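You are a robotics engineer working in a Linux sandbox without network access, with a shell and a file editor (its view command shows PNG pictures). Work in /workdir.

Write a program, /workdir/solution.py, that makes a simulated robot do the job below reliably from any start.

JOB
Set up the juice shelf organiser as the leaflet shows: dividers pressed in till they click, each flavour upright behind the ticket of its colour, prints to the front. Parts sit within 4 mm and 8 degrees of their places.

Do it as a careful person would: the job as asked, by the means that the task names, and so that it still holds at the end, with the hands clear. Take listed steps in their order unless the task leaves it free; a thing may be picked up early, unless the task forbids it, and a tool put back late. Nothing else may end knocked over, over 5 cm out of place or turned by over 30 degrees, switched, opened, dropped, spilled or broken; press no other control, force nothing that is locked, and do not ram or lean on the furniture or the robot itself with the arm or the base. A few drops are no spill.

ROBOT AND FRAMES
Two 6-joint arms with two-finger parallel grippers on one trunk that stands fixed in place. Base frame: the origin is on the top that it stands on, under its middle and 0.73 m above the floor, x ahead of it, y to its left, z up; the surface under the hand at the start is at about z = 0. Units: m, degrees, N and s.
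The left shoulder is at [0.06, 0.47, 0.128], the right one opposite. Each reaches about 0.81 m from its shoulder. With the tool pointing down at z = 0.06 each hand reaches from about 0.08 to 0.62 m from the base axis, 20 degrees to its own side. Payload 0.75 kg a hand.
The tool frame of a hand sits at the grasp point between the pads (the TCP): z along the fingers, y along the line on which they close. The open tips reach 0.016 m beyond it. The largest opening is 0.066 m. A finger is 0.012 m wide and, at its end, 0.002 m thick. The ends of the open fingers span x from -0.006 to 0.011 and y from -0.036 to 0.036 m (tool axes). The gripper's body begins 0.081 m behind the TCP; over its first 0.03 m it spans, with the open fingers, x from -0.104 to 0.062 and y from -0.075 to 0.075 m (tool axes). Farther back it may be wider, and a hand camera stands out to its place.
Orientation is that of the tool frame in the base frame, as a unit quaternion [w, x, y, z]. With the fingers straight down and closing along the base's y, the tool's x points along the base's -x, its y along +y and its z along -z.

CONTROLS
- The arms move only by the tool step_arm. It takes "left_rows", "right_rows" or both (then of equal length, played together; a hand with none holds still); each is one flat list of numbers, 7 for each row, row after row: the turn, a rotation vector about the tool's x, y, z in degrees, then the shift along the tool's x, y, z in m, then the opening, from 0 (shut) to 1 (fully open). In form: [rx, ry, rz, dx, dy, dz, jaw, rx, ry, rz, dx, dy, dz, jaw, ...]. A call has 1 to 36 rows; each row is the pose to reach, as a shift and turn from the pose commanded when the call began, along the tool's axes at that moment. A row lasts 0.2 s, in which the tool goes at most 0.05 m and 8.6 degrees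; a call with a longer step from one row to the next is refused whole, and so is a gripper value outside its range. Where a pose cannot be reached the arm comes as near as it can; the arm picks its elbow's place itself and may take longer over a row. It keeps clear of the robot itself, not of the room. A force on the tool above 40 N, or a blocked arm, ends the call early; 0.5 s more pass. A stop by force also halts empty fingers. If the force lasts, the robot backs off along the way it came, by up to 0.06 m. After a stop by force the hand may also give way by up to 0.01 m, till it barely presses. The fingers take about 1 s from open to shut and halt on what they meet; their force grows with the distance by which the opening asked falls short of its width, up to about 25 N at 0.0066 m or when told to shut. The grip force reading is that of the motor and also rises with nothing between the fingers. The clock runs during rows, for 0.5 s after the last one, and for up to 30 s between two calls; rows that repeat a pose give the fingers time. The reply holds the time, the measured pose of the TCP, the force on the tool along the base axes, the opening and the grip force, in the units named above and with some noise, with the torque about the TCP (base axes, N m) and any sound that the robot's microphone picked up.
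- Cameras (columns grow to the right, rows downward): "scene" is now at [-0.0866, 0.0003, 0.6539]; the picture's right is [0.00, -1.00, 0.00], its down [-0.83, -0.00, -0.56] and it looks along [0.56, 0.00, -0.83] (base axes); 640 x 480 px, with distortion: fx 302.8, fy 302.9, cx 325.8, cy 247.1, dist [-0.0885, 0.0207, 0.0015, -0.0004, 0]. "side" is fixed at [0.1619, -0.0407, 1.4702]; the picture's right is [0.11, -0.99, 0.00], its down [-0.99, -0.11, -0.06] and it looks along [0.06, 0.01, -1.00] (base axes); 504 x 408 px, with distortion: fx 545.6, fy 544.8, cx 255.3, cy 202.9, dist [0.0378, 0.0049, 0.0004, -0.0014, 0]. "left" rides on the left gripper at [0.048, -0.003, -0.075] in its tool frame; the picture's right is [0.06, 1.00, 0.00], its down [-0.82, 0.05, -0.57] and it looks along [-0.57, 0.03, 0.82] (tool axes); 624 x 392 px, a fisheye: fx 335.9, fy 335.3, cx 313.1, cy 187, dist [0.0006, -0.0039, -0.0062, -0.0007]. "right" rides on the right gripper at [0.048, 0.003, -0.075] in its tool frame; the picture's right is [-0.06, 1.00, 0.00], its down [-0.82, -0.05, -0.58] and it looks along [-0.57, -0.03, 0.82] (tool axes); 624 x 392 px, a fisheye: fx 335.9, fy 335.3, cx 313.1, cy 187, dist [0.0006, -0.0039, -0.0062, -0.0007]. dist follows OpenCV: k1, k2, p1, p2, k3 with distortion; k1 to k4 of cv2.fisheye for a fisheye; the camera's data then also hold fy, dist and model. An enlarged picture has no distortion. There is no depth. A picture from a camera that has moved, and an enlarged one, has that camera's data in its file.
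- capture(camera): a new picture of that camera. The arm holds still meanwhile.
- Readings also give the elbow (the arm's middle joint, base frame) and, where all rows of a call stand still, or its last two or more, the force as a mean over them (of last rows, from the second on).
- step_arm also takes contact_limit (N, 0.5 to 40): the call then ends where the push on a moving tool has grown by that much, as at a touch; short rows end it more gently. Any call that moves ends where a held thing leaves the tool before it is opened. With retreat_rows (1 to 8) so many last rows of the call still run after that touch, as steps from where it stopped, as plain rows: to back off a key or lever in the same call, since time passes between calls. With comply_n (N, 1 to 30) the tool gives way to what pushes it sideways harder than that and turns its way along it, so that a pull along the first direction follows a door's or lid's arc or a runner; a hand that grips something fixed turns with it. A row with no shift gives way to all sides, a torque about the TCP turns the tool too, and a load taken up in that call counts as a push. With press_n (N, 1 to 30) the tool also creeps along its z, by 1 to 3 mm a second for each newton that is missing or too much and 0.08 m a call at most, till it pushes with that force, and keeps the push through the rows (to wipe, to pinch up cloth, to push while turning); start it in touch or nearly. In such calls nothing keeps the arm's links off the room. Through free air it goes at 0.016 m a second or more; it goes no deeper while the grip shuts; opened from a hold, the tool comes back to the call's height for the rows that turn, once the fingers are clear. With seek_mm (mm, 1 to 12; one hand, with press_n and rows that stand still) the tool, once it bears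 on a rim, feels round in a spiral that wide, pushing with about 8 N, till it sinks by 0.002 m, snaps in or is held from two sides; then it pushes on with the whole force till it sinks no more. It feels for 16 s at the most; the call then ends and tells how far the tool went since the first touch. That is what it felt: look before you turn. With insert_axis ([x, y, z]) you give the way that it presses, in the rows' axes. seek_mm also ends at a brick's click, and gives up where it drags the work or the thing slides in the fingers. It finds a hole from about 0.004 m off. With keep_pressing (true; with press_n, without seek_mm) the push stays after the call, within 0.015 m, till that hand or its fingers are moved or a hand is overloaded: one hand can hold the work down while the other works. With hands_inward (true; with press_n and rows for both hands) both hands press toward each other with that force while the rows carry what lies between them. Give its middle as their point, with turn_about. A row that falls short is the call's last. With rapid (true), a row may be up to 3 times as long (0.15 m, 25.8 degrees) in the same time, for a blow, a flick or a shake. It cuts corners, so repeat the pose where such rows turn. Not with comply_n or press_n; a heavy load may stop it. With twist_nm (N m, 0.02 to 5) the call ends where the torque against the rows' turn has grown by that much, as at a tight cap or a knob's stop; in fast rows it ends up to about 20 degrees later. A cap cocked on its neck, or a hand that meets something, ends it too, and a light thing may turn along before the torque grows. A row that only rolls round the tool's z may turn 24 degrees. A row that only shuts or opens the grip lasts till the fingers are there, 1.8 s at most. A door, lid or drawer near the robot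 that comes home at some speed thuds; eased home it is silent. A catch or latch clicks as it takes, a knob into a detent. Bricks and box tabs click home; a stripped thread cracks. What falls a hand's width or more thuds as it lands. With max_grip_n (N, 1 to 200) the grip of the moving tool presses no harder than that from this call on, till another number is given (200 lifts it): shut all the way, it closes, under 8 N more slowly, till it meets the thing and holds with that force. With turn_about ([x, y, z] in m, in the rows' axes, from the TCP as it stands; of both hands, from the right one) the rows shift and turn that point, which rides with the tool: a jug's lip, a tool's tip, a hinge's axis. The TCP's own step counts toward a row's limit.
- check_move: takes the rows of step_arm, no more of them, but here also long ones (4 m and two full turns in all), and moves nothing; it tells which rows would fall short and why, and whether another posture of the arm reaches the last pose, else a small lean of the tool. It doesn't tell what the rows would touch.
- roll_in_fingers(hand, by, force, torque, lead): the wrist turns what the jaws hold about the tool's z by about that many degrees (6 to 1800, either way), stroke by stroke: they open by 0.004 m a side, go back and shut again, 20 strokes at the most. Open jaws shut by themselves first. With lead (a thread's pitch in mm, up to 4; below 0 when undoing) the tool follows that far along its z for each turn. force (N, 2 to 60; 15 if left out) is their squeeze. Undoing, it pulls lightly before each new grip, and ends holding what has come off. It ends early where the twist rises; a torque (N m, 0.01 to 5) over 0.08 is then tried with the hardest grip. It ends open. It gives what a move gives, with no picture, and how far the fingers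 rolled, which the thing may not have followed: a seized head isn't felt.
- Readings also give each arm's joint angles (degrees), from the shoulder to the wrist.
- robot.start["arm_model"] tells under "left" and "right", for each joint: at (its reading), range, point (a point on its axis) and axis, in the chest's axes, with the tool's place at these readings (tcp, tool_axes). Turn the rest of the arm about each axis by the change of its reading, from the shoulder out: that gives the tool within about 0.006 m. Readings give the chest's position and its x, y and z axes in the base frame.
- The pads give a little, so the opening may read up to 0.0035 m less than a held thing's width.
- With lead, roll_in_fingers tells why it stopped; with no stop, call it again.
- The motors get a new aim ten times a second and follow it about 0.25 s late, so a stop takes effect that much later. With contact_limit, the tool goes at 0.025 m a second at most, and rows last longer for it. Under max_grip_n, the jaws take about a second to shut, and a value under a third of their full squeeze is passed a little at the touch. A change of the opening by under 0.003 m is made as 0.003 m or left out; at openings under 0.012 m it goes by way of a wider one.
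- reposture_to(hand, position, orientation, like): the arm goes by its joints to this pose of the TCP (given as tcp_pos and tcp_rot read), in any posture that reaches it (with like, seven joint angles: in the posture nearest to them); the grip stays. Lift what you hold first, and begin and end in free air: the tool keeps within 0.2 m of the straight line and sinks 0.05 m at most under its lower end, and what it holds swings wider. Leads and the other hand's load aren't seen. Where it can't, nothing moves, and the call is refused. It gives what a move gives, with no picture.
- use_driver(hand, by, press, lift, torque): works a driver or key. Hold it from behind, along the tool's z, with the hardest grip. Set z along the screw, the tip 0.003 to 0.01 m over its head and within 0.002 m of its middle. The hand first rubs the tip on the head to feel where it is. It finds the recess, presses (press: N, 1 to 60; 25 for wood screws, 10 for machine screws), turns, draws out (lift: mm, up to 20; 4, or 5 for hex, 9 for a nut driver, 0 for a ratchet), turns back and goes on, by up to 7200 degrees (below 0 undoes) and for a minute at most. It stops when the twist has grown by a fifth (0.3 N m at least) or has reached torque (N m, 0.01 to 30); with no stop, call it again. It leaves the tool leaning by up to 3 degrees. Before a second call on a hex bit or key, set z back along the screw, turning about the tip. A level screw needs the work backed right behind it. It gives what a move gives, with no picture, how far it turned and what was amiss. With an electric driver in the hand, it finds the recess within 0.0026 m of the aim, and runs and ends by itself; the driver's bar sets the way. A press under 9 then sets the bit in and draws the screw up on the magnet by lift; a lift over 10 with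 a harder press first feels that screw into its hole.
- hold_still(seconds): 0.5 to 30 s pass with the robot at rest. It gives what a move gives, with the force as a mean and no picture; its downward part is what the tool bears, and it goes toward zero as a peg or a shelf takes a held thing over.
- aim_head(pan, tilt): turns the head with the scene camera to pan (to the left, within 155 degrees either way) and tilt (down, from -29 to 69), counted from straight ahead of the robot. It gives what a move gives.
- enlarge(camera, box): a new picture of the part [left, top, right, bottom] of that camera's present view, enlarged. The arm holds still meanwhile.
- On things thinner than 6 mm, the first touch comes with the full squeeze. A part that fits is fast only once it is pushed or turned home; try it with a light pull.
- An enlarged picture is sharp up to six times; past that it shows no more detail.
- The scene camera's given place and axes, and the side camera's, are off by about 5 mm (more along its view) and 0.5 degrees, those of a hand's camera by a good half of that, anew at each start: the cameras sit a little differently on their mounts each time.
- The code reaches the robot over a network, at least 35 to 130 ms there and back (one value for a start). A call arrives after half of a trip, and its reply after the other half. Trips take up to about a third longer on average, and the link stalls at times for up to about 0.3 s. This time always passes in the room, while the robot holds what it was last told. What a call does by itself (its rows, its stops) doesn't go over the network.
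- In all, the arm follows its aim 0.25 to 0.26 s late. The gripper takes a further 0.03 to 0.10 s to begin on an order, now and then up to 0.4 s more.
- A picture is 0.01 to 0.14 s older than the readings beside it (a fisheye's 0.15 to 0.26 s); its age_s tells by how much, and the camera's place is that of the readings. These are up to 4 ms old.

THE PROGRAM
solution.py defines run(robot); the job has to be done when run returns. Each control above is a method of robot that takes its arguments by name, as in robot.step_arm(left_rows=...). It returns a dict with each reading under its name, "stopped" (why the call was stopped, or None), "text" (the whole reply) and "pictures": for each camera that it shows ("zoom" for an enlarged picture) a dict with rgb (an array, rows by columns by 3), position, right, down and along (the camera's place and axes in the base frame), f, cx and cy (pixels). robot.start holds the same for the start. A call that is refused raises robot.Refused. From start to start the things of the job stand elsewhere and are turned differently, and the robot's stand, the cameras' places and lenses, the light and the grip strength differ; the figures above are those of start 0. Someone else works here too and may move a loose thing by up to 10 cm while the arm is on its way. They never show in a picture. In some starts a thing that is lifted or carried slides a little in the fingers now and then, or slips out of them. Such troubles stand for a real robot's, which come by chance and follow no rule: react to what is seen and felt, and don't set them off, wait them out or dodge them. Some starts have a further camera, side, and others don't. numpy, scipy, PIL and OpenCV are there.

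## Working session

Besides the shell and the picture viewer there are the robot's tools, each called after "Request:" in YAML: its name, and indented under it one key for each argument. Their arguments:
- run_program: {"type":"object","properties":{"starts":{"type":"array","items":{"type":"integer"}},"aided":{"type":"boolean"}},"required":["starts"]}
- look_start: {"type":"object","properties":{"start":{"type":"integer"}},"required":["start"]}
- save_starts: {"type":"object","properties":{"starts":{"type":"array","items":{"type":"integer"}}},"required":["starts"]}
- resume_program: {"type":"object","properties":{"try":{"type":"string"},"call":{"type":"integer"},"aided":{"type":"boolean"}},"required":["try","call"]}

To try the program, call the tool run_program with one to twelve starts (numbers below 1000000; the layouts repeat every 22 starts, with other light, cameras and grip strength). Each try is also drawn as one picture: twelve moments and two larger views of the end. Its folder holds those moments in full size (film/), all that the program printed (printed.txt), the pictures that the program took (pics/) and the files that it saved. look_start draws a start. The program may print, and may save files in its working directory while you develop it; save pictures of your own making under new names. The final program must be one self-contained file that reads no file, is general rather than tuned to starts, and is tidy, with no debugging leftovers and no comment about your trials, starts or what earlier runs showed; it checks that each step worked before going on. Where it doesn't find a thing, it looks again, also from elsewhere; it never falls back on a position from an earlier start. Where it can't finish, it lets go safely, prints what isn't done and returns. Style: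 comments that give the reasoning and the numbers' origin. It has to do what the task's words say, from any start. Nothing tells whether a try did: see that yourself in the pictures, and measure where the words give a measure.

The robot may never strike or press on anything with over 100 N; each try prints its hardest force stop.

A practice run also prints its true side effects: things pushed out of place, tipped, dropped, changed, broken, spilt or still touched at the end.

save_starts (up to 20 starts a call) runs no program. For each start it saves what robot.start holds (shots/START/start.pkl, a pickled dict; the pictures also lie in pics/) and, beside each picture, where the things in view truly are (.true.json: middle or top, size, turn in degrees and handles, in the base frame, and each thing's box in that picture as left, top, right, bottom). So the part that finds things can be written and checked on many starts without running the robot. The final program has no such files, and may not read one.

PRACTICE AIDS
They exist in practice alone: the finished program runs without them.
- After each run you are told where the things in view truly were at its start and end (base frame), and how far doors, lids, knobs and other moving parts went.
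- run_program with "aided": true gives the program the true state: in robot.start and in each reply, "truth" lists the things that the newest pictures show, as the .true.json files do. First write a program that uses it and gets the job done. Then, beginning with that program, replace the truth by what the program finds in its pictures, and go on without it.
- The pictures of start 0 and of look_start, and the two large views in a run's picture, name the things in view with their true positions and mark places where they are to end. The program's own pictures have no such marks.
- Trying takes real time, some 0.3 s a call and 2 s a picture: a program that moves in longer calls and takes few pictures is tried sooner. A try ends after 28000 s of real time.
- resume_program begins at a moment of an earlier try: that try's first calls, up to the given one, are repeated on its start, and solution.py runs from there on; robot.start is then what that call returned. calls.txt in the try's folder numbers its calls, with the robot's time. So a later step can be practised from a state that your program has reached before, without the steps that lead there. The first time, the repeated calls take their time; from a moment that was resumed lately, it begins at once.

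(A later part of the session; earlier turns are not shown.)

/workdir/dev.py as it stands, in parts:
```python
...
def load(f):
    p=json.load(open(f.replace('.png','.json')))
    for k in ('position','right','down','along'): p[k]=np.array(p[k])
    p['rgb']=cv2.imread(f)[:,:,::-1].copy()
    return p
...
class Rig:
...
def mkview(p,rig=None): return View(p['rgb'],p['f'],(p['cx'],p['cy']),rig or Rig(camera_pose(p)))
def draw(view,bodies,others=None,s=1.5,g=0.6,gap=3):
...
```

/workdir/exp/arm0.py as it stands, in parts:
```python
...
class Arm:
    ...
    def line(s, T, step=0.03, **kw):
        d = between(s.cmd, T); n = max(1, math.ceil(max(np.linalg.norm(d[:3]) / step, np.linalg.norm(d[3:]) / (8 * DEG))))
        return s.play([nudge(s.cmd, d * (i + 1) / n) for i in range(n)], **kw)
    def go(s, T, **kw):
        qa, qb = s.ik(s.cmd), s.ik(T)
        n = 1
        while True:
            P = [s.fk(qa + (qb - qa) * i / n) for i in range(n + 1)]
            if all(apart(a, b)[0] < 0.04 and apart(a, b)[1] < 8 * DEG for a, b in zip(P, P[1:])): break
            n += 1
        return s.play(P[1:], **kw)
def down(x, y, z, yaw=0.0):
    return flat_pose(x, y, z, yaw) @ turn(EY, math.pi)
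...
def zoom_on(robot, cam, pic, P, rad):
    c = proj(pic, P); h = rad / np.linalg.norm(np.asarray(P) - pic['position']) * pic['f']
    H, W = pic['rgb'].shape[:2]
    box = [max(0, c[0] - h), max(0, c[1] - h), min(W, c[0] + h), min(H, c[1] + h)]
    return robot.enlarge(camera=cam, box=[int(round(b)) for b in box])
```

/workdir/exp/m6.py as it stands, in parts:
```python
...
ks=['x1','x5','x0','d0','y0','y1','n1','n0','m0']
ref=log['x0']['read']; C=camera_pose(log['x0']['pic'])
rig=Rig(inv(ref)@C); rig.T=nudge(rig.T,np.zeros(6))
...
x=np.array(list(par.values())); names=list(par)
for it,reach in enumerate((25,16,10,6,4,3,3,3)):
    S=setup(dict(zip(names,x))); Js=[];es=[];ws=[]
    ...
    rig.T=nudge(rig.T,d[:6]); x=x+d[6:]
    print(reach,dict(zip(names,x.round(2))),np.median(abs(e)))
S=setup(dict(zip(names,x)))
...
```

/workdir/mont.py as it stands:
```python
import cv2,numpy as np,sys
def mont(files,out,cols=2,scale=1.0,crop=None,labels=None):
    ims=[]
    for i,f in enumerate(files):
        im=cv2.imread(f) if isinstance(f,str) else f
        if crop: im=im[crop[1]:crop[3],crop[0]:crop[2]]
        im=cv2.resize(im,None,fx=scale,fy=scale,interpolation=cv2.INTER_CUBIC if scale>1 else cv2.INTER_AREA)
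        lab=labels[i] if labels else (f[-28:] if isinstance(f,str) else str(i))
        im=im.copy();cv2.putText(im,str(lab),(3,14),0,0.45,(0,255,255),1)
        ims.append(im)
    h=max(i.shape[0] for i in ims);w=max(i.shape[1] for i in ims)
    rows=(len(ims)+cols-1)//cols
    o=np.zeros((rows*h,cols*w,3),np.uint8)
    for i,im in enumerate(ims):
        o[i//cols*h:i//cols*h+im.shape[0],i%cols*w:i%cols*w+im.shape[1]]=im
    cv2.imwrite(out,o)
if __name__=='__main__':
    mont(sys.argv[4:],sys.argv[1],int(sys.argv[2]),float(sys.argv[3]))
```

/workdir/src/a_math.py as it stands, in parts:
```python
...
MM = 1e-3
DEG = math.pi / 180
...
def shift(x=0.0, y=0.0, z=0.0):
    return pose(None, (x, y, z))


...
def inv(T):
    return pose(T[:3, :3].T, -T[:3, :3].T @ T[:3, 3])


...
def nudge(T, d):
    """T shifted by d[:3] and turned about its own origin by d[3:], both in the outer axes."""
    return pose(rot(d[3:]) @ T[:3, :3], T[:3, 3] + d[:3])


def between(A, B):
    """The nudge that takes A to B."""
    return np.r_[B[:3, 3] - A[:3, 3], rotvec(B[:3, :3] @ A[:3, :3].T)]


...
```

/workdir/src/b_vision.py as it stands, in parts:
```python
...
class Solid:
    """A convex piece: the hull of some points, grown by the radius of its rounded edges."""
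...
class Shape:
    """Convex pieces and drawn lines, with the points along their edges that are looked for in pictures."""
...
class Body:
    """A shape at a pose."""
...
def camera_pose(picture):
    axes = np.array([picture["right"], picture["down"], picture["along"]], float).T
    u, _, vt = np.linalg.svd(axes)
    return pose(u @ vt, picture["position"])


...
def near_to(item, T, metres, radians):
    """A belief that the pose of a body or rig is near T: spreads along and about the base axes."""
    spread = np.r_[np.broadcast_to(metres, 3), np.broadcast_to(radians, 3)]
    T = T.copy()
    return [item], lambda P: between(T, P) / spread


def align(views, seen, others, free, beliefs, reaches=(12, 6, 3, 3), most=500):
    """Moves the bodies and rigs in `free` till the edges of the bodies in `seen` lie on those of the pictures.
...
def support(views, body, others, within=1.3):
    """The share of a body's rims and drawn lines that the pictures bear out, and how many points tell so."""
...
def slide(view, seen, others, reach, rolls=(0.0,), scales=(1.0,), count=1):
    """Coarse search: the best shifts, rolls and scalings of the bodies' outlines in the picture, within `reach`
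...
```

View /workdir/v/a.png

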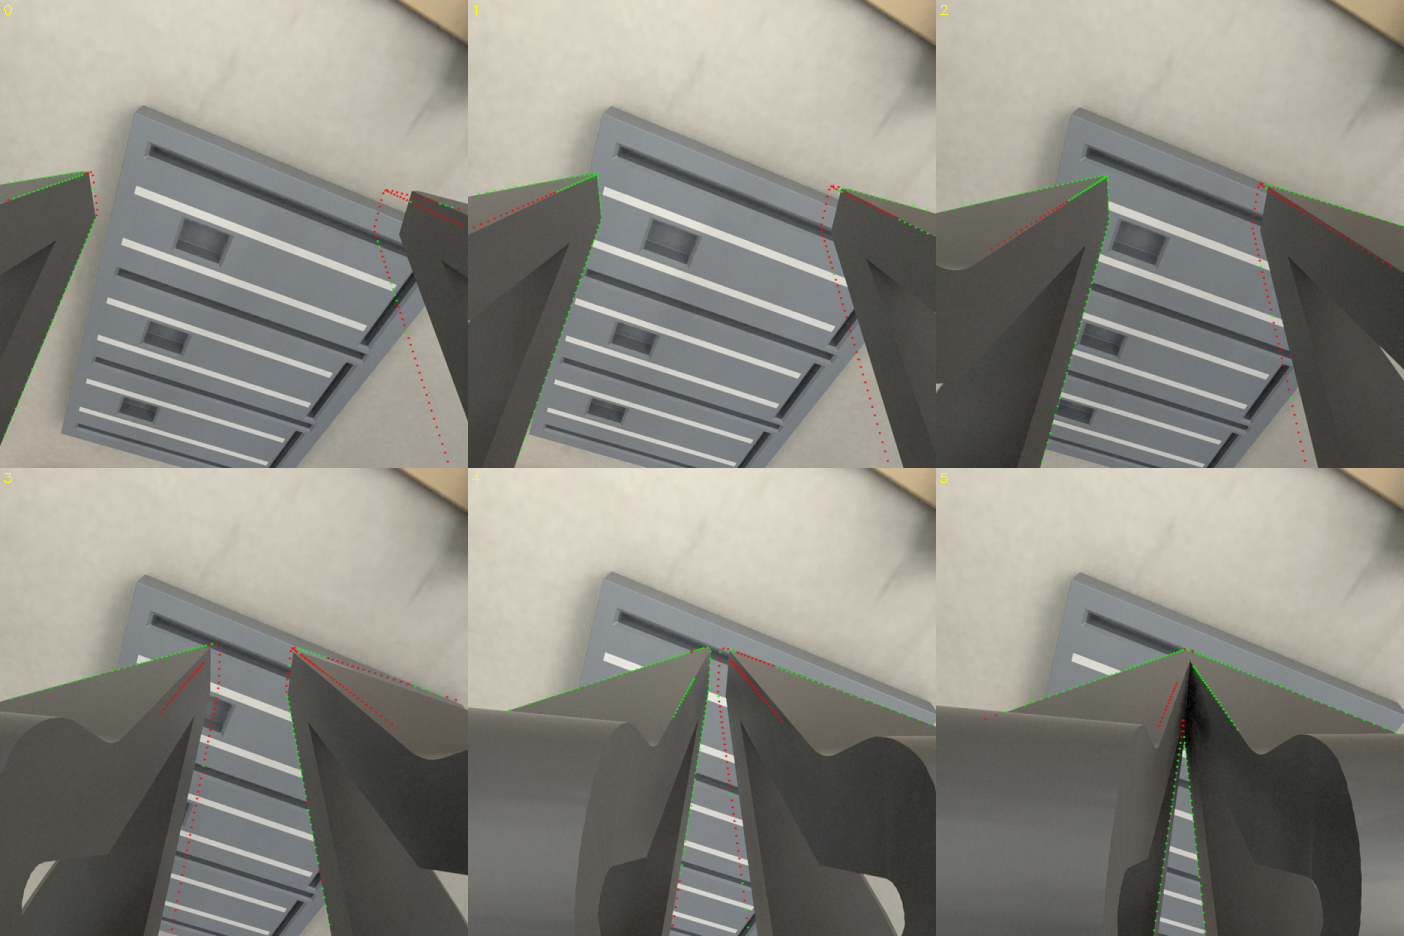

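```bash
cd /workdir && cat > exp/m8.py <<'E'
from dev import *
log,tr=pickle.load(open('runs/006_start20/log.pkl','rb'))
par=dict(xa=8.3,xb=-1.3,xa2=18.3,xb2=-20.5,yi=-.92,yi2=4.27,yo=0.4,yo2=22.75)
def finger(side,xa,xb,xa2,xb2,yi,yi2,yo,yo2):
    P=[(x,side*y,16) for x in (xa,xb) for y in (yi,yo)]+[(x,side*y,-34) for x in (xa2,xb2) for y in (yi2,yo2)]
    sh=Shape([Solid(np.array(P)*MM)]); sh.samples=sh.samples[sh.samples[:,2]>-.0335]; return sh
W=shift(0,0,1); ims=[]
for k in ['h1.00','h0.75','h0.50','h0.25','h0.06','h0.00']:
    l=log[k]; M=inv(l['read'])@camera_pose(l['pic']); rig=Rig(W@M)
    V=mkview(l['pic'],rig); B=[Body(finger(s,**par),W@shift(0,s*l['w']/2,0)) for s in (1,-1)]
    T0=rig.T.copy()
    c=slide(V,B,B,60,[-.01,0,.01],np.arange(.94,1.15,.02)); rig.T=c[0]
    cov=align([V],B,B,[rig],[near_to(rig,T0,.006,.5*DEG)],(12,6,3,3,3))
    print(k,l['w'],between(T0,rig.T)/U,np.sqrt(np.diag(cov))/U,support([V],B[0],B),support([V],B[1],B))
    ims.append(draw(V,B,s=1))
mont(ims,'v/a.png',3,.75)
E
./py exp/m8.py; ./py exp/k3.py
```

```text
h1.00 0.066 [-8.76 -1.48  5.15  0.14  0.15 -0.02] [0.26 0.32 0.23 0.16 0.21 0.12] (0.9678630870811439, 41) (0.9660158757411557, 50)
h0.75 0.0499 [-9.14 -1.59  6.19  0.04  0.16 -0.01] [0.23 0.28 0.26 0.14 0.2  0.14] (0.9539854774225508, 52) (0.9134894227082311, 58)
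h0.50 0.033 [-8.96 -2.05  8.51 -0.24 -0.62 -0.28] [0.15 0.24 0.28 0.14 0.13 0.12] (0.9592496340136661, 57) (0.8548369538147625, 63)
h0.25 0.0169 [-11.85  -1.26  10.37   0.09   0.    -0.06] [0.35 0.53 0.72 0.2  0.32 0.41] (0.5835200998374049, 63) (0.49266621534323235, 69)
h0.06 0.0039 [-8.09 -1.64 -2.54  0.06 -0.24 -0.05] [1.8  0.62 5.44 0.21 0.29 0.4 ] (0.17064491126311293, 78) (0.5031231103881556, 80)
h0.00 0.0 [-5.76 -1.05  1.9   0.15 -0.7   0.64] [0.51 0.22 1.36 0.13 0.1  0.14] (0.8900773946384917, 66) (0.8943376453005848, 68)
005_start20 left [0.17 0.18 0.17 0.04 0.04 0.02]
  off [ 1.73  0.51 -0.15 -4.44  0.15  1.44] base [-2.2   2.63 -0.84] mount [-7.69 -1.39  1.24] [ 0.14 -0.63  0.01] tilt [-0.03 -0.29] grav [-0.13  0.08 -0.59  0.04]
005_start20 right [0.23 0.18 0.22 0.04 0.05 0.02]
  off [ 0.16  0.4   0.08  0.64 -0.1  -1.21] base [ 1.66 -1.62  0.72] mount [-1.49 -1.88 -0.51] [-0.06 -0.05 -0.01] tilt [0.02 0.12] grav [-0.22 -0.22 -0.11  0.01]
005_start0 left [0.15 0.19 0.18 0.02 0.03 0.02]
  off [ 0.4   0.    0.52 -2.84 -0.04 -1.05] base [ 7.03  6.38 -0.89] mount [-0.65 -1.61 -3.01] [ 0.35 -0.18 -0.01] tilt [ 0.02 -0.16] grav [-0.08  0.04 -0.22 -0.05]
005_start0 right [0.49 0.46 1.48 0.12 0.41 0.11]
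  off [ 0.61  0.34 -1.6  -3.71 -3.53 -0.85] base [-19.41   4.8   -1.45] mount [-0.55  1.67 -0.32] [-0.05 -0.02 -0.  ] tilt [0.01 0.04] grav [ 0.06  0.5   0.16 -0.03]
     [-0.31 -0.33 -0.69  0.04  0.06 -0.03] [ 49.  31.  56.  10.  88. -78.] 0.90
     [-0.08 -0.04  0.1  -0.01  0.07  0.06] [ 60.  18.  82. -14.  64. -78.] 0.93
     [-0.7   0.04 -0.05 -0.    0.05 -0.01] [  51.   26.   68.   10.   69. -105.] 0.89
     [ 0.1  -0.12 -0.13 -0.03  0.02  0.01] [ 52.  40.  40.   2.  94. -88.] 0.88
     [ 0.03 -0.08 -0.01  0.11 -0.02  0.02] [  65.   24.   69.  -14.   69. -161.] 0.95
     [-0.05 -0.02  0.05  0.05 -0.07 -0.03] [  60.   24.   68.   -2.   72. -162.] 0.94
     [ 0.13  0.25  0.11  0.01  0.08 -0.02] [ 64.  26.  65. -14.  76. -26.] 0.97
     [-0.12  0.13 -0.05 -0.06 -0.   -0.05] [54. 41. 42.  9. 97. 55.] 0.90
     [ 0.85  0.75  0.39  0.04 -0.01  0.01] [ 65.  47.  24. -13. 102. 166.] 0.94
     [-0.2   0.16  0.11  0.02  0.    0.01] [ 50.  36.  51.   3.  84. -92.] 0.85
     [ 0.2   0.22  0.33 -0.07 -0.01 -0.07] [60. 34. 52. -7. 89. -5.] 0.96
     [ 1.38 -1.07  6.24  0.29 -1.77  0.45] [ 33.  52.  23.  32. 114.  -7.] 0.92
     [ 0.45  0.21 -0.07  0.03 -0.05 -0.  ] [ 70.  38.  49. -25.  94. -29.] 0.95
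     [ 0.31 -0.01 -0.28 -0.03  0.04  0.03] [ 54.  43.  30.  -1. 105. -43.] 0.94
     [-0.38  0.08  0.21 -0.04 -0.01 -0.01] [  50.   34.   55.    7.   75. -150.] 0.91
     [-0.12  0.02 -0.15  0.1   0.02  0.01] [62. 22. 73. -6. 72. 49.] 0.96
     [-0.73 -1.35 -0.95 -0.32 -0.14  0.16] [ 45.  50.  25.  20. 106. -22.] 0.95
     [ 0.03 -0.05 -0.12 -0.2   0.06 -0.06] [ 44.  36.  53.  25.  85. 130.] 0.92
```

View /workdir/v/a.png

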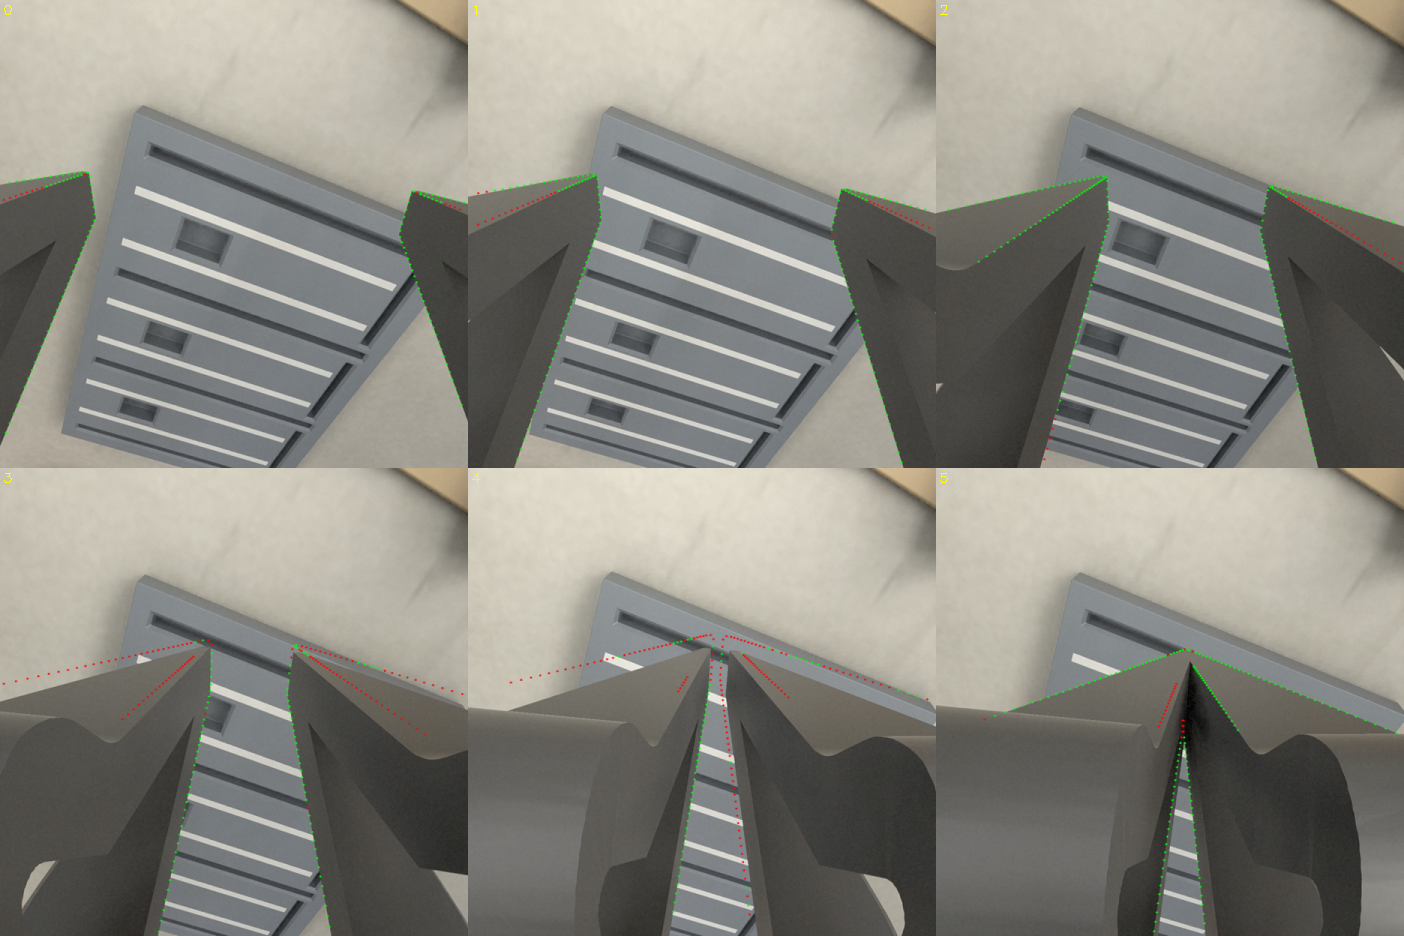

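```bash
cd /workdir && for d in 0.0010 0.0016 0.0022 0.0028; do sed -e "s/ref=log\['x0'\]/[l.update(w=-$d) for l in log.values() if l['w']==0]; ref=log['x0']/" -e 's/(25,16,10,6,4,3,3,3)/(25,16,10,8,8,6,6,4,4,3,3,3,3,3)/' -e "s/x.round(2))),np/x.round(2).tolist())),np/" exp/m6.py > /tmp/m6.py; ./py /tmp/m6.py | tail -1; done
```

```text
3 {'xa': 8.42, 'xb': -1.32, 'xa2': 18.31, 'xb2': -20.58, 'yi': -0.53, 'yi2': 4.6, 'yo': 0.87, 'yo2': 23.2} 0.352393701672554
3 {'xa': 8.49, 'xb': -1.36, 'xa2': 18.37, 'xb2': -20.64, 'yi': -0.3, 'yi2': 4.8, 'yo': 1.16, 'yo2': 23.52} 0.3382560908794403
3 {'xa': 8.54, 'xb': -1.38, 'xa2': 18.5, 'xb2': -20.63, 'yi': -0.07, 'yi2': 5.13, 'yo': 1.44, 'yo2': 23.81} 0.30705681443214417
3 {'xa': 8.6, 'xb': -1.39, 'xa2': 18.6, 'xb2': -20.62, 'yi': 0.18, 'yi2': 5.4, 'yo': 1.74, 'yo2': 24.07} 0.32854612171649933
```

```bash
cd /workdir && df -h . /tmp | cat
cat > exp/e4.py <<'E'
import pickle, time
def run(robot):
    L, R = Arm(robot, 'left'), Arm(robot, 'right')
    sc = robot.start['pictures']['scene']; t0 = time.time()
    for A, s in ((L, 1), (R, -1)):
        A.line(nudge(A.cmd, np.r_[-0.03, 0, 0.04, 0, 0, 0]), hold=0)
        A.go(down(0.27, 0.48 * s, 0.28, 0))
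    r = robot.capture(camera='scene'); tr = r['truth']
    for v in (70, 178, 286):
        for u in (38, 182, 326, 470):
            r = robot.enlarge(camera='scene', box=[u, v, u + 150, v + 112])
    for t in robot.start['truth']:
        if t['name'] == 'back stop': zoom_on(robot, 'scene', sc, t['centre'], 0.1)
    pickle.dump((robot.start['truth'], tr), open('log.pkl', 'wb'))
    print('%.0f s' % (time.time() - t0))
E
cat src/a_math.py exp/arm0.py exp/e4.py > solution.py
```

```text
Filesystem      Size  Used Avail Use% Mounted on
/dev/vda        252G  1.8G   80G   3% /
/dev/vda        252G  1.8G   80G   3% /
```

Request:
run_program:
  starts: [0,1,2,3,4,5,6,7,8,9,10]
  aided: true

```text
start 0: the program ran to its end; ended at 10 s after 20 calls; force stops 0; side effects: none; picture: runs/008_start0/film.png
truly, at the start (base frame, m): lane deck middle [0.378, 0.015, 0.008], turned 37.0 degrees; back stop middle [0.321, 0.454, 0.044], turned 106.0 degrees; back stop middle [0.451, 0.158, 0.014], turned 35.0 degrees; back stop middle [0.32, 0.297, 0.045], turned 70.0 degrees; guava shelf ticket middle [0.266, 0.273, 0.031], turned -90.0 degrees; litchi shelf ticket middle [0.265, 0.423, 0.031], turned -90.0 degrees; orange shelf ticket middle [0.265, 0.348, 0.031], turned -90.0 degrees; guava drink carton middle [0.114, -0.2, 0.06], turned -117.0 degrees; litchi drink carton middle [0.279, -0.282, 0.068], turned -147.0 degrees; orange drink carton middle [0.262, -0.361, 0.068], turned 76.0 degrees; guava drink carton middle [0.374, -0.386, 0.068], turned 38.0 degrees; litchi drink carton middle [0.493, -0.357, 0.068], turned 26.0 degrees; orange drink carton middle [0.444, -0.262, 0.068], turned -56.0 degrees; lane divider middle [0.435, 0.454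, 0.034], turned -90.0 degrees; lane divider middle [0.435, 0.418, 0.034], turned -90.0 degrees; lane divider middle [0.435, 0.382, 0.034], turned -90.0 degrees
truly, at the end (base frame, m): lane deck middle [0.378, 0.015, 0.008], turned 37.0 degrees; back stop middle [0.321, 0.454, 0.044], turned 106.0 degrees; back stop middle [0.451, 0.158, 0.014], turned 35.0 degrees; back stop middle [0.32, 0.297, 0.045], turned 70.0 degrees; guava shelf ticket middle [0.266, 0.273, 0.031], turned -90.0 degrees; litchi shelf ticket middle [0.265, 0.423, 0.031], turned -90.0 degrees; orange shelf ticket middle [0.265, 0.348, 0.031], turned -90.0 degrees; guava drink carton middle [0.114, -0.2, 0.06], turned -117.0 degrees; litchi drink carton middle [0.279, -0.282, 0.068], turned -147.0 degrees; orange drink carton middle [0.262, -0.361, 0.068], turned 76.0 degrees; guava drink carton middle [0.374, -0.386, 0.068], turned 38.0 degrees; litchi drink carton middle [0.493, -0.357, 0.068], turned 26.0 degrees; orange drink carton middle [0.444, -0.262, 0.068], turned -56.0 degrees; lane divider middle [0.435, 0.454, 0.034], turned -90.0 degrees; lane divider middle [0.435, 0.418, 0.034], turned -90.0 degrees; lane divider middle [0.435, 0.382, 0.034], turned -90.0 degrees
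14 s

start 1: the program ran to its end; ended at 9 s after 20 calls; force stops 0; side effects: none; picture: runs/008_start1/film.png
truly, at the start (base frame, m): lane deck middle [0.32, 0.041, 0.008], turned -61.0 degrees; back stop middle [0.471, 0.161, 0.014], turned 8.0 degrees; back stop middle [0.344, 0.497, 0.036], turned 119.0 degrees; back stop middle [0.327, 0.419, 0.044], turned 66.0 degrees; guava shelf ticket middle [0.266, 0.272, 0.031], turned -88.0 degrees; litchi shelf ticket middle [0.261, 0.422, 0.031], turned -88.0 degrees; orange shelf ticket middle [0.264, 0.347, 0.031], turned -88.0 degrees; guava drink carton middle [0.14, -0.096, 0.024], turned -26.0 degrees; litchi drink carton middle [0.31, -0.376, 0.068], turned -68.0 degrees; orange drink carton middle [0.135, -0.342, 0.024], turned -16.0 degrees; guava drink carton middle [0.42, -0.4, 0.068], turned 52.0 degrees; litchi drink carton middle [0.501, -0.381, 0.068], turned -36.0 degrees; orange drink carton middle [0.361, -0.221, 0.068], turned -91.0 degrees; lane divider middle [0.43, 0.457, 0.034], turned -88.0 degrees; lane divider middle [0.431, 0.421, 0.034], turned -88.0 degrees; lane divider middle [0.433, 0.385, 0.034], turned -88.0 degrees
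truly, at the end (base frame, m): lane deck middle [0.32, 0.041, 0.008], turned -61.0 degrees; back stop middle [0.471, 0.161, 0.014], turned 8.0 degrees; back stop middle [0.344, 0.497, 0.036], turned 119.0 degrees; back stop middle [0.327, 0.419, 0.044], turned 66.0 degrees; guava shelf ticket middle [0.266, 0.272, 0.031], turned -88.0 degrees; litchi shelf ticket middle [0.261, 0.422, 0.031], turned -88.0 degrees; orange shelf ticket middle [0.264, 0.347, 0.031], turned -88.0 degrees; guava drink carton middle [0.14, -0.096, 0.024], turned -26.0 degrees; litchi drink carton middle [0.31, -0.376, 0.068], turned -68.0 degrees; orange drink carton middle [0.135, -0.342, 0.024], turned -16.0 degrees; guava drink carton middle [0.42, -0.4, 0.068], turned 52.0 degrees; litchi drink carton middle [0.501, -0.381, 0.068], turned -36.0 degrees; orange drink carton middle [0.361, -0.221, 0.068], turned -91.0 degrees; lane divider middle [0.43, 0.457, 0.034], turned -88.0 degrees; lane divider middle [0.431, 0.421, 0.034], turned -88.0 degrees; lane divider middle [0.433, 0.385, 0.034], turned -88.0 degrees
14 s

start 2: the program ran to its end; ended at 10 s after 20 calls; force stops 0; side effects: none; picture: runs/008_start2/film.png
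truly, at the start (base frame, m): lane deck middle [0.335, 0.042, 0.008], turned 19.0 degrees; back stop middle [0.488, 0.285, 0.044], turned 135.0 degrees; back stop middle [0.399, 0.307, 0.044], turned 125.0 degrees; back stop middle [0.319, 0.422, 0.044], turned 91.0 degrees; guava shelf ticket middle [0.244, 0.3, 0.031], turned -99.0 degrees; litchi shelf ticket middle [0.268, 0.448, 0.031], turned -99.0 degrees; orange shelf ticket middle [0.256, 0.374, 0.031], turned -99.0 degrees; guava drink carton middle [0.158, -0.165, 0.06], turned -119.0 degrees; litchi drink carton middle [0.231, -0.343, 0.068], turned -162.0 degrees; orange drink carton middle [0.311, -0.214, 0.068], turned -91.0 degrees; guava drink carton middle [0.391, -0.156, 0.068], turned -59.0 degrees; litchi drink carton middle [0.496, -0.381, 0.068], turned -20.0 degrees; orange drink carton middle [0.477, -0.254, 0.068], turned -66.0 degrees; lane divider middle [0.44, 0.451, 0.034], turned -99.0 degrees; lane divider middle [0.435, 0.416, 0.034], turned -99.0 degrees; lane divider middle [0.429, 0.38, 0.034], turned -99.0 degrees
truly, at the end (base frame, m): lane deck middle [0.335, 0.042, 0.008], turned 19.0 degrees; back stop middle [0.488, 0.285, 0.044], turned 135.0 degrees; back stop middle [0.399, 0.307, 0.044], turned 125.0 degrees; back stop middle [0.319, 0.422, 0.044], turned 91.0 degrees; guava shelf ticket middle [0.244, 0.3, 0.031], turned -99.0 degrees; litchi shelf ticket middle [0.268, 0.448, 0.031], turned -99.0 degrees; orange shelf ticket middle [0.256, 0.374, 0.031], turned -99.0 degrees; guava drink carton middle [0.158, -0.165, 0.06], turned -119.0 degrees; litchi drink carton middle [0.231, -0.343, 0.068], turned -162.0 degrees; orange drink carton middle [0.311, -0.214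, 0.068], turned -91.0 degrees; guava drink carton middle [0.391, -0.156, 0.068], turned -59.0 degrees; litchi drink carton middle [0.496, -0.381, 0.068], turned -20.0 degrees; orange drink carton middle [0.477, -0.254, 0.068], turned -66.0 degrees; lane divider middle [0.44, 0.451, 0.034], turned -99.0 degrees; lane divider middle [0.435, 0.416, 0.034], turned -99.0 degrees; lane divider middle [0.429, 0.38, 0.034], turned -99.0 degrees
17 s

start 3: the program ran to its end; ended at 9 s after 20 calls; force stops 0; side effects: none; picture: runs/008_start3/film.png
truly, at the start (base frame, m): lane deck middle [0.308, -0.088, 0.008], turned 3.0 degrees; back stop middle [0.544, 0.275, 0.018], turned -144.0 degrees; back stop middle [0.408, 0.136, 0.044], turned 179.0 degrees; back stop middle [0.335, 0.207, 0.044], turned -139.0 degrees; guava shelf ticket middle [0.247, 0.155, 0.031], turned -76.0 degrees; litchi shelf ticket middle [0.211, 0.3, 0.031], turned -76.0 degrees; orange shelf ticket middle [0.229, 0.228, 0.031], turned -76.0 degrees; guava drink carton middle [0.278, -0.353, 0.068], turned -28.0 degrees; litchi drink carton middle [0.121, -0.281, 0.06], turned -34.0 degrees; orange drink carton middle [0.321, -0.411, 0.027], turned 168.0 degrees; guava drink carton middle [0.37, -0.305, 0.068], turned 20.0 degrees; litchi drink carton middle [0.449, -0.411, 0.068], turned 151.0 degrees; orange drink carton middle [0.495, -0.278, 0.068], turned -81.0 degrees; lane divider middle [0.369, 0.37, 0.034], turned -76.0 degrees; lane divider middle [0.377, 0.335, 0.034], turned -76.0 degrees; lane divider middle [0.386, 0.3, 0.034], turned -76.0 degrees
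truly, at the end (base frame, m): lane deck middle [0.308, -0.088, 0.008], turned 3.0 degrees; back stop middle [0.544, 0.275, 0.018], turned -144.0 degrees; back stop middle [0.408, 0.136, 0.044], turned 179.0 degrees; back stop middle [0.335, 0.207, 0.044], turned -139.0 degrees; guava shelf ticket middle [0.247, 0.155, 0.031], turned -76.0 degrees; litchi shelf ticket middle [0.211, 0.3, 0.031], turned -76.0 degrees; orange shelf ticket middle [0.229, 0.228, 0.031], turned -76.0 degrees; guava drink carton middle [0.278, -0.353, 0.068], turned -28.0 degrees; litchi drink carton middle [0.121, -0.281, 0.06], turned -34.0 degrees; orange drink carton middle [0.321, -0.411, 0.027], turned 168.0 degrees; guava drink carton middle [0.37, -0.305, 0.068], turned 20.0 degrees; litchi drink carton middle [0.449, -0.411, 0.068], turned 151.0 degrees; orange drink carton middle [0.495, -0.278, 0.068], turned -81.0 degrees; lane divider middle [0.369, 0.37, 0.034], turned -76.0 degrees; lane divider middle [0.377, 0.335, 0.034], turned -76.0 degrees; lane divider middle [0.386, 0.3, 0.034], turned -76.0 degrees
15 s

start 4: the program ran to its end; ended at 11 s after 20 calls; force stops 0; side effects: none; picture: runs/008_start4/film.png
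truly, at the start (base frame, m): lane deck middle [0.27, 0.01, 0.008], turned -38.0 degrees; back stop middle [0.489, 0.314, 0.036], turned -90.0 degrees; back stop middle [0.27, 0.429, 0.044], turned 145.0 degrees; back stop middle [0.368, 0.125, 0.014], turned 3.0 degrees; guava shelf ticket middle [0.215, 0.23, 0.031], turned -90.0 degrees; litchi shelf ticket middle [0.215, 0.38, 0.031], turned -90.0 degrees; orange shelf ticket middle [0.215, 0.305, 0.031], turned -90.0 degrees; guava drink carton middle [0.065, -0.197, 0.06], turned 112.0 degrees; litchi drink carton middle [0.095, -0.268, 0.019], turned 68.0 degrees; orange drink carton middle [0.253, -0.392, 0.068], turned 177.0 degrees; guava drink carton middle [0.296, -0.237, 0.068], turned -60.0 degrees; litchi drink carton middle [0.417, -0.308, 0.068], turned -34.0 degrees; orange drink carton middle [0.46, -0.114, 0.024], turned -102.0 degrees; lane divider middle [0.385, 0.41, 0.034], turned -90.0 degrees; lane divider middle [0.385, 0.374, 0.034], turned -90.0 degrees; lane divider middle [0.385, 0.338, 0.034], turned -90.0 degrees
truly, at the end (base frame, m): lane deck middle [0.27, 0.01, 0.008], turned -38.0 degrees; back stop middle [0.489, 0.314, 0.036], turned -90.0 degrees; back stop middle [0.27, 0.429, 0.044], turned 145.0 degrees; back stop middle [0.368, 0.125, 0.014], turned 3.0 degrees; guava shelf ticket middle [0.215, 0.23, 0.031], turned -90.0 degrees; litchi shelf ticket middle [0.215, 0.38, 0.031], turned -90.0 degrees; orange shelf ticket middle [0.215, 0.305, 0.031], turned -90.0 degrees; guava drink carton middle [0.065, -0.197, 0.06], turned 112.0 degrees; litchi drink carton middle [0.095, -0.268, 0.019], turned 68.0 degrees; orange drink carton middle [0.253, -0.392, 0.068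], turned 177.0 degrees; guava drink carton middle [0.296, -0.237, 0.068], turned -60.0 degrees; litchi drink carton middle [0.417, -0.308, 0.068], turned -34.0 degrees; orange drink carton middle [0.46, -0.114, 0.024], turned -102.0 degrees; lane divider middle [0.385, 0.41, 0.034], turned -90.0 degrees; lane divider middle [0.385, 0.374, 0.034], turned -90.0 degrees; lane divider middle [0.385, 0.338, 0.034], turned -90.0 degrees
15 s

start 5: the program ran to its end; ended at 11 s after 20 calls; force stops 0; side effects: none; picture: runs/008_start5/film.png
truly, at the start (base frame, m): lane deck middle [0.403, -0.099, 0.008], turned -101.0 degrees; back stop middle [0.323, 0.264, 0.044], turned 165.0 degrees; back stop middle [0.383, 0.108, 0.036], turned -166.0 degrees; back stop middle [0.505, 0.22, 0.045], turned 26.0 degrees; guava shelf ticket middle [0.261, 0.2, 0.031], turned -91.0 degrees; litchi shelf ticket middle [0.265, 0.35, 0.031], turned -91.0 degrees; orange shelf ticket middle [0.263, 0.275, 0.031], turned -91.0 degrees; guava drink carton middle [0.4, -0.397, 0.032], turned 113.0 degrees; litchi drink carton middle [0.075, -0.275, 0.06], turned 23.0 degrees; orange drink carton middle [0.265, -0.286, 0.068], turned 51.0 degrees; guava drink carton middle [0.442, -0.304, 0.068], turned -59.0 degrees; litchi drink carton middle [0.41, -0.549, 0.024], turned 46.0 degrees; orange drink carton middle [0.354, -0.367, 0.068], turned 175.0 degrees; lane divider middle [0.435, 0.376, 0.034], turned -91.0 degrees; lane divider middle [0.435, 0.34, 0.034], turned -91.0 degrees; lane divider middle [0.434, 0.304, 0.034], turned -91.0 degrees
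truly, at the end (base frame, m): lane deck middle [0.403, -0.099, 0.008], turned -101.0 degrees; back stop middle [0.323, 0.264, 0.044], turned 165.0 degrees; back stop middle [0.383, 0.108, 0.036], turned -166.0 degrees; back stop middle [0.505, 0.22, 0.045], turned 26.0 degrees; guava shelf ticket middle [0.261, 0.2, 0.031], turned -91.0 degrees; litchi shelf ticket middle [0.265, 0.35, 0.031], turned -91.0 degrees; orange shelf ticket middle [0.263, 0.275, 0.031], turned -91.0 degrees; guava drink carton middle [0.4, -0.397, 0.032], turned 113.0 degrees; litchi drink carton middle [0.075, -0.275, 0.06], turned 23.0 degrees; orange drink carton middle [0.265, -0.286, 0.068], turned 51.0 degrees; guava drink carton middle [0.442, -0.304, 0.068], turned -59.0 degrees; litchi drink carton middle [0.41, -0.549, 0.024], turned 46.0 degrees; orange drink carton middle [0.354, -0.367, 0.068], turned 175.0 degrees; lane divider middle [0.435, 0.376, 0.034], turned -91.0 degrees; lane divider middle [0.435, 0.34, 0.034], turned -91.0 degrees; lane divider middle [0.434, 0.304, 0.034], turned -91.0 degrees
17 s

start 6: the program ran to its end; ended at 10 s after 20 calls; force stops 0; side effects: none; picture: runs/008_start6/film.png
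truly, at the start (base frame, m): lane deck middle [0.303, 0.094, 0.008], turned 13.0 degrees; back stop middle [0.441, 0.35, 0.045], turned -35.0 degrees; back stop middle [0.359, 0.214, 0.022], turned 16.0 degrees; back stop middle [0.45, 0.21, 0.014], turned -37.0 degrees; guava shelf ticket middle [0.256, 0.284, 0.031], turned -79.0 degrees; litchi shelf ticket middle [0.227, 0.432, 0.031], turned -79.0 degrees; orange shelf ticket middle [0.241, 0.358, 0.031], turned -79.0 degrees; guava drink carton middle [0.106, -0.159, 0.06], turned 100.0 degrees; litchi drink carton middle [0.178, -0.15, 0.06], turned -27.0 degrees; orange drink carton middle [0.27, -0.394, 0.068], turned -169.0 degrees; guava drink carton middle [0.464, -0.064, 0.019], turned -28.0 degrees; litchi drink carton middle [0.371, -0.493, 0.027], turned 91.0 degrees; orange drink carton middle [0.493, -0.323, 0.068], turned 55.0 degrees; lane divider middle [0.388, 0.493, 0.034], turned -79.0 degrees; lane divider middle [0.395, 0.458, 0.034], turned -79.0 degrees; lane divider middle [0.402, 0.423, 0.034], turned -79.0 degrees
truly, at the end (base frame, m): lane deck middle [0.303, 0.094, 0.008], turned 13.0 degrees; back stop middle [0.441, 0.35, 0.045], turned -35.0 degrees; back stop middle [0.359, 0.214, 0.022], turned 16.0 degrees; back stop middle [0.45, 0.21, 0.014], turned -37.0 degrees; guava shelf ticket middle [0.256, 0.284, 0.031], turned -79.0 degrees; litchi shelf ticket middle [0.227, 0.432, 0.031], turned -79.0 degrees; orange shelf ticket middle [0.241, 0.358, 0.031], turned -79.0 degrees; guava drink carton middle [0.106, -0.159, 0.06], turned 100.0 degrees; litchi drink carton middle [0.178, -0.15, 0.06], turned -27.0 degrees; orange drink carton middle [0.27, -0.394, 0.068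], turned -169.0 degrees; guava drink carton middle [0.464, -0.064, 0.019], turned -28.0 degrees; litchi drink carton middle [0.371, -0.493, 0.027], turned 91.0 degrees; orange drink carton middle [0.493, -0.323, 0.068], turned 55.0 degrees; lane divider middle [0.388, 0.493, 0.034], turned -79.0 degrees; lane divider middle [0.395, 0.458, 0.034], turned -79.0 degrees; lane divider middle [0.402, 0.423, 0.034], turned -79.0 degrees
16 s

start 7: the program ran to its end; ended at 10 s after 20 calls; force stops 0; side effects: none; picture: runs/008_start7/film.png
truly, at the start (base frame, m): lane deck middle [0.383, 0.0, 0.008], turned 172.0 degrees; back stop middle [0.459, 0.55, 0.014], turned 174.0 degrees; back stop middle [0.505, 0.215, 0.036], turned 82.0 degrees; back stop middle [0.538, 0.5, 0.036], turned -88.0 degrees; guava shelf ticket middle [0.265, 0.28, 0.031], turned -90.0 degrees; litchi shelf ticket middle [0.265, 0.43, 0.031], turned -90.0 degrees; orange shelf ticket middle [0.265, 0.355, 0.031], turned -90.0 degrees; guava drink carton middle [0.134, -0.296, 0.06], turned 65.0 degrees; litchi drink carton middle [0.162, -0.178, 0.06], turned -9.0 degrees; orange drink carton middle [0.256, -0.171, 0.068], turned 99.0 degrees; guava drink carton middle [0.55, -0.481, 0.021], turned -142.0 degrees; litchi drink carton middle [0.39, -0.069, 0.035], turned 10.0 degrees; orange drink carton middle [0.37, -0.325, 0.068], turned -15.0 degrees; lane divider middle [0.435, 0.46, 0.034], turned -90.0 degrees; lane divider middle [0.435, 0.424, 0.034], turned -90.0 degrees; lane divider middle [0.435, 0.388, 0.034], turned -90.0 degrees
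truly, at the end (base frame, m): lane deck middle [0.383, 0.0, 0.008], turned 172.0 degrees; back stop middle [0.459, 0.55, 0.014], turned 174.0 degrees; back stop middle [0.505, 0.215, 0.036], turned 82.0 degrees; back stop middle [0.538, 0.5, 0.036], turned -88.0 degrees; guava shelf ticket middle [0.265, 0.28, 0.031], turned -90.0 degrees; litchi shelf ticket middle [0.265, 0.43, 0.031], turned -90.0 degrees; orange shelf ticket middle [0.265, 0.355, 0.031], turned -90.0 degrees; guava drink carton middle [0.134, -0.296, 0.06], turned 65.0 degrees; litchi drink carton middle [0.162, -0.178, 0.06], turned -9.0 degrees; orange drink carton middle [0.256, -0.171, 0.068], turned 99.0 degrees; guava drink carton middle [0.55, -0.481, 0.021], turned -142.0 degrees; litchi drink carton middle [0.39, -0.069, 0.035], turned 10.0 degrees; orange drink carton middle [0.37, -0.325, 0.068], turned -15.0 degrees; lane divider middle [0.435, 0.46, 0.034], turned -90.0 degrees; lane divider middle [0.435, 0.424, 0.034], turned -90.0 degrees; lane divider middle [0.435, 0.388, 0.034], turned -90.0 degrees
15 s

start 8: the program crashed; ended at 4 s after 3 calls; force stops 0; side effects: none; picture: runs/008_start8/film.png
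truly, at the start (base frame, m): lane deck middle [0.272, 0.015, 0.008], turned 69.0 degrees; back stop middle [0.333, 0.206, 0.036], turned -147.0 degrees; back stop middle [0.466, 0.319, 0.042], turned -94.0 degrees; back stop middle [0.41, 0.501, 0.036], turned -60.0 degrees; guava shelf ticket middle [0.265, 0.28, 0.031], turned -90.0 degrees; litchi shelf ticket middle [0.265, 0.43, 0.031], turned -90.0 degrees; orange shelf ticket middle [0.265, 0.355, 0.031], turned -90.0 degrees; guava drink carton middle [0.144, -0.249, 0.019], turned 119.0 degrees; litchi drink carton middle [0.294, -0.393, 0.068], turned 83.0 degrees; orange drink carton middle [0.129, -0.325, 0.024], turned -3.0 degrees; guava drink carton middle [0.5, -0.294, 0.068], turned -92.0 degrees; litchi drink carton middle [0.349, -0.274, 0.068], turned -66.0 degrees; orange drink carton middle [0.402, -0.178, 0.068], turned -122.0 degrees; lane divider middle [0.435, 0.46, 0.034], turned -90.0 degrees; lane divider middle [0.435, 0.424, 0.034], turned -90.0 degrees; lane divider middle [0.435, 0.388, 0.034], turned -90.0 degrees
truly, at the end (base frame, m): lane deck middle [0.272, 0.015, 0.008], turned 69.0 degrees; back stop middle [0.333, 0.206, 0.036], turned -147.0 degrees; back stop middle [0.466, 0.319, 0.042], turned -94.0 degrees; back stop middle [0.41, 0.501, 0.036], turned -60.0 degrees; guava shelf ticket middle [0.265, 0.28, 0.031], turned -90.0 degrees; litchi shelf ticket middle [0.265, 0.43, 0.031], turned -90.0 degrees; orange shelf ticket middle [0.265, 0.355, 0.031], turned -90.0 degrees; guava drink carton middle [0.144, -0.249, 0.019], turned 119.0 degrees; litchi drink carton middle [0.294, -0.393, 0.068], turned 83.0 degrees; orange drink carton middle [0.129, -0.325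, 0.024], turned -3.0 degrees; guava drink carton middle [0.5, -0.294, 0.068], turned -92.0 degrees; litchi drink carton middle [0.349, -0.274, 0.068], turned -66.0 degrees; orange drink carton middle [0.402, -0.178, 0.068], turned -122.0 degrees; lane divider middle [0.435, 0.46, 0.034], turned -90.0 degrees; lane divider middle [0.435, 0.424, 0.034], turned -90.0 degrees; lane divider middle [0.435, 0.388, 0.034], turned -90.0 degrees
Traceback (most recent call last):
  File "solution.py", line 165, in run
    A.go(down(0.27, 0.48 * s, 0.28, 0))
    ~~~~^^^^^^^^^^^^^^^^^^^^^^^^^^^^^^^
  File "solution.py", line 138, in go
    P = [s.fk(qa + (qb - qa) * i / n) for i in range(n + 1)]
                    ~~~^~~~
TypeError: unsupported operand type(s) for -: 'float' and 'NoneType'

start 9: the program ran to its end; ended at 9 s after 20 calls; force stops 0; side effects: none; picture: runs/008_start9/film.png
truly, at the start (base frame, m): lane deck middle [0.275, 0.034, 0.008], turned -7.0 degrees; back stop middle [0.463, 0.257, 0.044], turned -19.0 degrees; back stop middle [0.306, 0.145, 0.024], turned -37.0 degrees; back stop middle [0.254, 0.297, 0.026], turned 58.0 degrees; guava shelf ticket middle [0.215, 0.23, 0.031], turned -90.0 degrees; litchi shelf ticket middle [0.215, 0.38, 0.031], turned -90.0 degrees; orange shelf ticket middle [0.214, 0.305, 0.031], turned -90.0 degrees; guava drink carton middle [0.076, -0.312, 0.06], turned -148.0 degrees; litchi drink carton middle [0.222, -0.217, 0.068], turned -106.0 degrees; orange drink carton middle [0.114, -0.242, 0.06], turned -174.0 degrees; guava drink carton middle [0.549, -0.266, 0.024], turned 29.0 degrees; litchi drink carton middle [0.325, -0.188, 0.068], turned -48.0 degrees; orange drink carton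 middle [0.296, -0.423, 0.068], turned -153.0 degrees; lane divider middle [0.385, 0.41, 0.034], turned -90.0 degrees; lane divider middle [0.385, 0.374, 0.034], turned -90.0 degrees; lane divider middle [0.385, 0.338, 0.034], turned -90.0 degrees
truly, at the end (base frame, m): lane deck middle [0.275, 0.034, 0.008], turned -7.0 degrees; back stop middle [0.463, 0.257, 0.044], turned -19.0 degrees; back stop middle [0.306, 0.145, 0.024], turned -37.0 degrees; back stop middle [0.254, 0.297, 0.026], turned 58.0 degrees; guava shelf ticket middle [0.215, 0.23, 0.031], turned -90.0 degrees; litchi shelf ticket middle [0.215, 0.38, 0.031], turned -90.0 degrees; orange shelf ticket middle [0.214, 0.305, 0.031], turned -90.0 degrees; guava drink carton middle [0.076, -0.312, 0.06], turned -148.0 degrees; litchi drink carton middle [0.222, -0.217, 0.068], turned -106.0 degrees; orange drink carton middle [0.114, -0.242, 0.06], turned -174.0 degrees; guava drink carton middle [0.549, -0.266, 0.024], turned 29.0 degrees; litchi drink carton middle [0.325, -0.188, 0.068], turned -48.0 degrees; orange drink carton middle [0.296, -0.423, 0.068], turned -153.0 degrees; lane divider middle [0.385, 0.41, 0.034], turned -90.0 degrees; lane divider middle [0.385, 0.374, 0.034], turned -90.0 degrees; lane divider middle [0.385, 0.338, 0.034], turned -90.0 degrees
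15 s

start 10: the program ran to its end; ended at 10 s after 20 calls; force stops 0; side effects: none; picture: runs/008_start10/film.png
truly, at the start (base frame, m): lane deck middle [0.339, -0.04, 0.008], turned -31.0 degrees; back stop middle [0.343, 0.236, 0.044], turned -180.0 degrees; back stop middle [0.495, 0.227, 0.044], turned -171.0 degrees; back stop middle [0.395, 0.076, 0.005], turned 175.0 degrees; guava shelf ticket middle [0.251, 0.21, 0.031], turned -94.0 degrees; litchi shelf ticket middle [0.262, 0.359, 0.031], turned -94.0 degrees; orange shelf ticket middle [0.257, 0.285, 0.031], turned -94.0 degrees; guava drink carton middle [0.269, -0.323, 0.068], turned 95.0 degrees; litchi drink carton middle [0.16, -0.348, 0.06], turned -135.0 degrees; orange drink carton middle [0.272, -0.166, 0.024], turned 97.0 degrees; guava drink carton middle [0.598, -0.36, 0.019], turned 103.0 degrees; litchi drink carton middle [0.5, -0.145, 0.019], turned 20.0 degrees; orange drink carton middle [0.407, -0.338, 0.068], turned 153.0 degrees; lane divider middle [0.434, 0.377, 0.034], turned -94.0 degrees; lane divider middle [0.431, 0.341, 0.034], turned -94.0 degrees; lane divider middle [0.429, 0.305, 0.034], turned -94.0 degrees
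truly, at the end (base frame, m): lane deck middle [0.339, -0.04, 0.008], turned -31.0 degrees; back stop middle [0.343, 0.236, 0.044], turned -180.0 degrees; back stop middle [0.495, 0.227, 0.044], turned -171.0 degrees; back stop middle [0.395, 0.076, 0.005], turned 175.0 degrees; guava shelf ticket middle [0.251, 0.21, 0.031], turned -94.0 degrees; litchi shelf ticket middle [0.262, 0.359, 0.031], turned -94.0 degrees; orange shelf ticket middle [0.257, 0.285, 0.031], turned -94.0 degrees; guava drink carton middle [0.269, -0.323, 0.068], turned 95.0 degrees; litchi drink carton middle [0.16, -0.348, 0.06], turned -135.0 degrees; orange drink carton middle [0.272, -0.166, 0.024], turned 97.0 degrees; guava drink carton middle [0.598, -0.36, 0.019], turned 103.0 degrees; litchi drink carton middle [0.5, -0.145, 0.019], turned 20.0 degrees; orange drink carton middle [0.407, -0.338, 0.068], turned 153.0 degrees; lane divider middle [0.434, 0.377, 0.034], turned -94.0 degrees; lane divider middle [0.431, 0.341, 0.034], turned -94.0 degrees; lane divider middle [0.429, 0.305, 0.034], turned -94.0 degrees
16 s
```

```bash
cd /workdir
sed -i 's/A.line(nudge(A.cmd, np.r_\[-0.03, 0, 0.04, 0, 0, 0\]), hold=0)/A.line(nudge(A.cmd, np.r_[-0.04, 0.04 * s, 0.03, 0, 0, 0]), hold=0)/' exp/e4.py; cat src/a_math.py exp/arm0.py exp/e4.py > solution.py
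```

```text
(no output)
```

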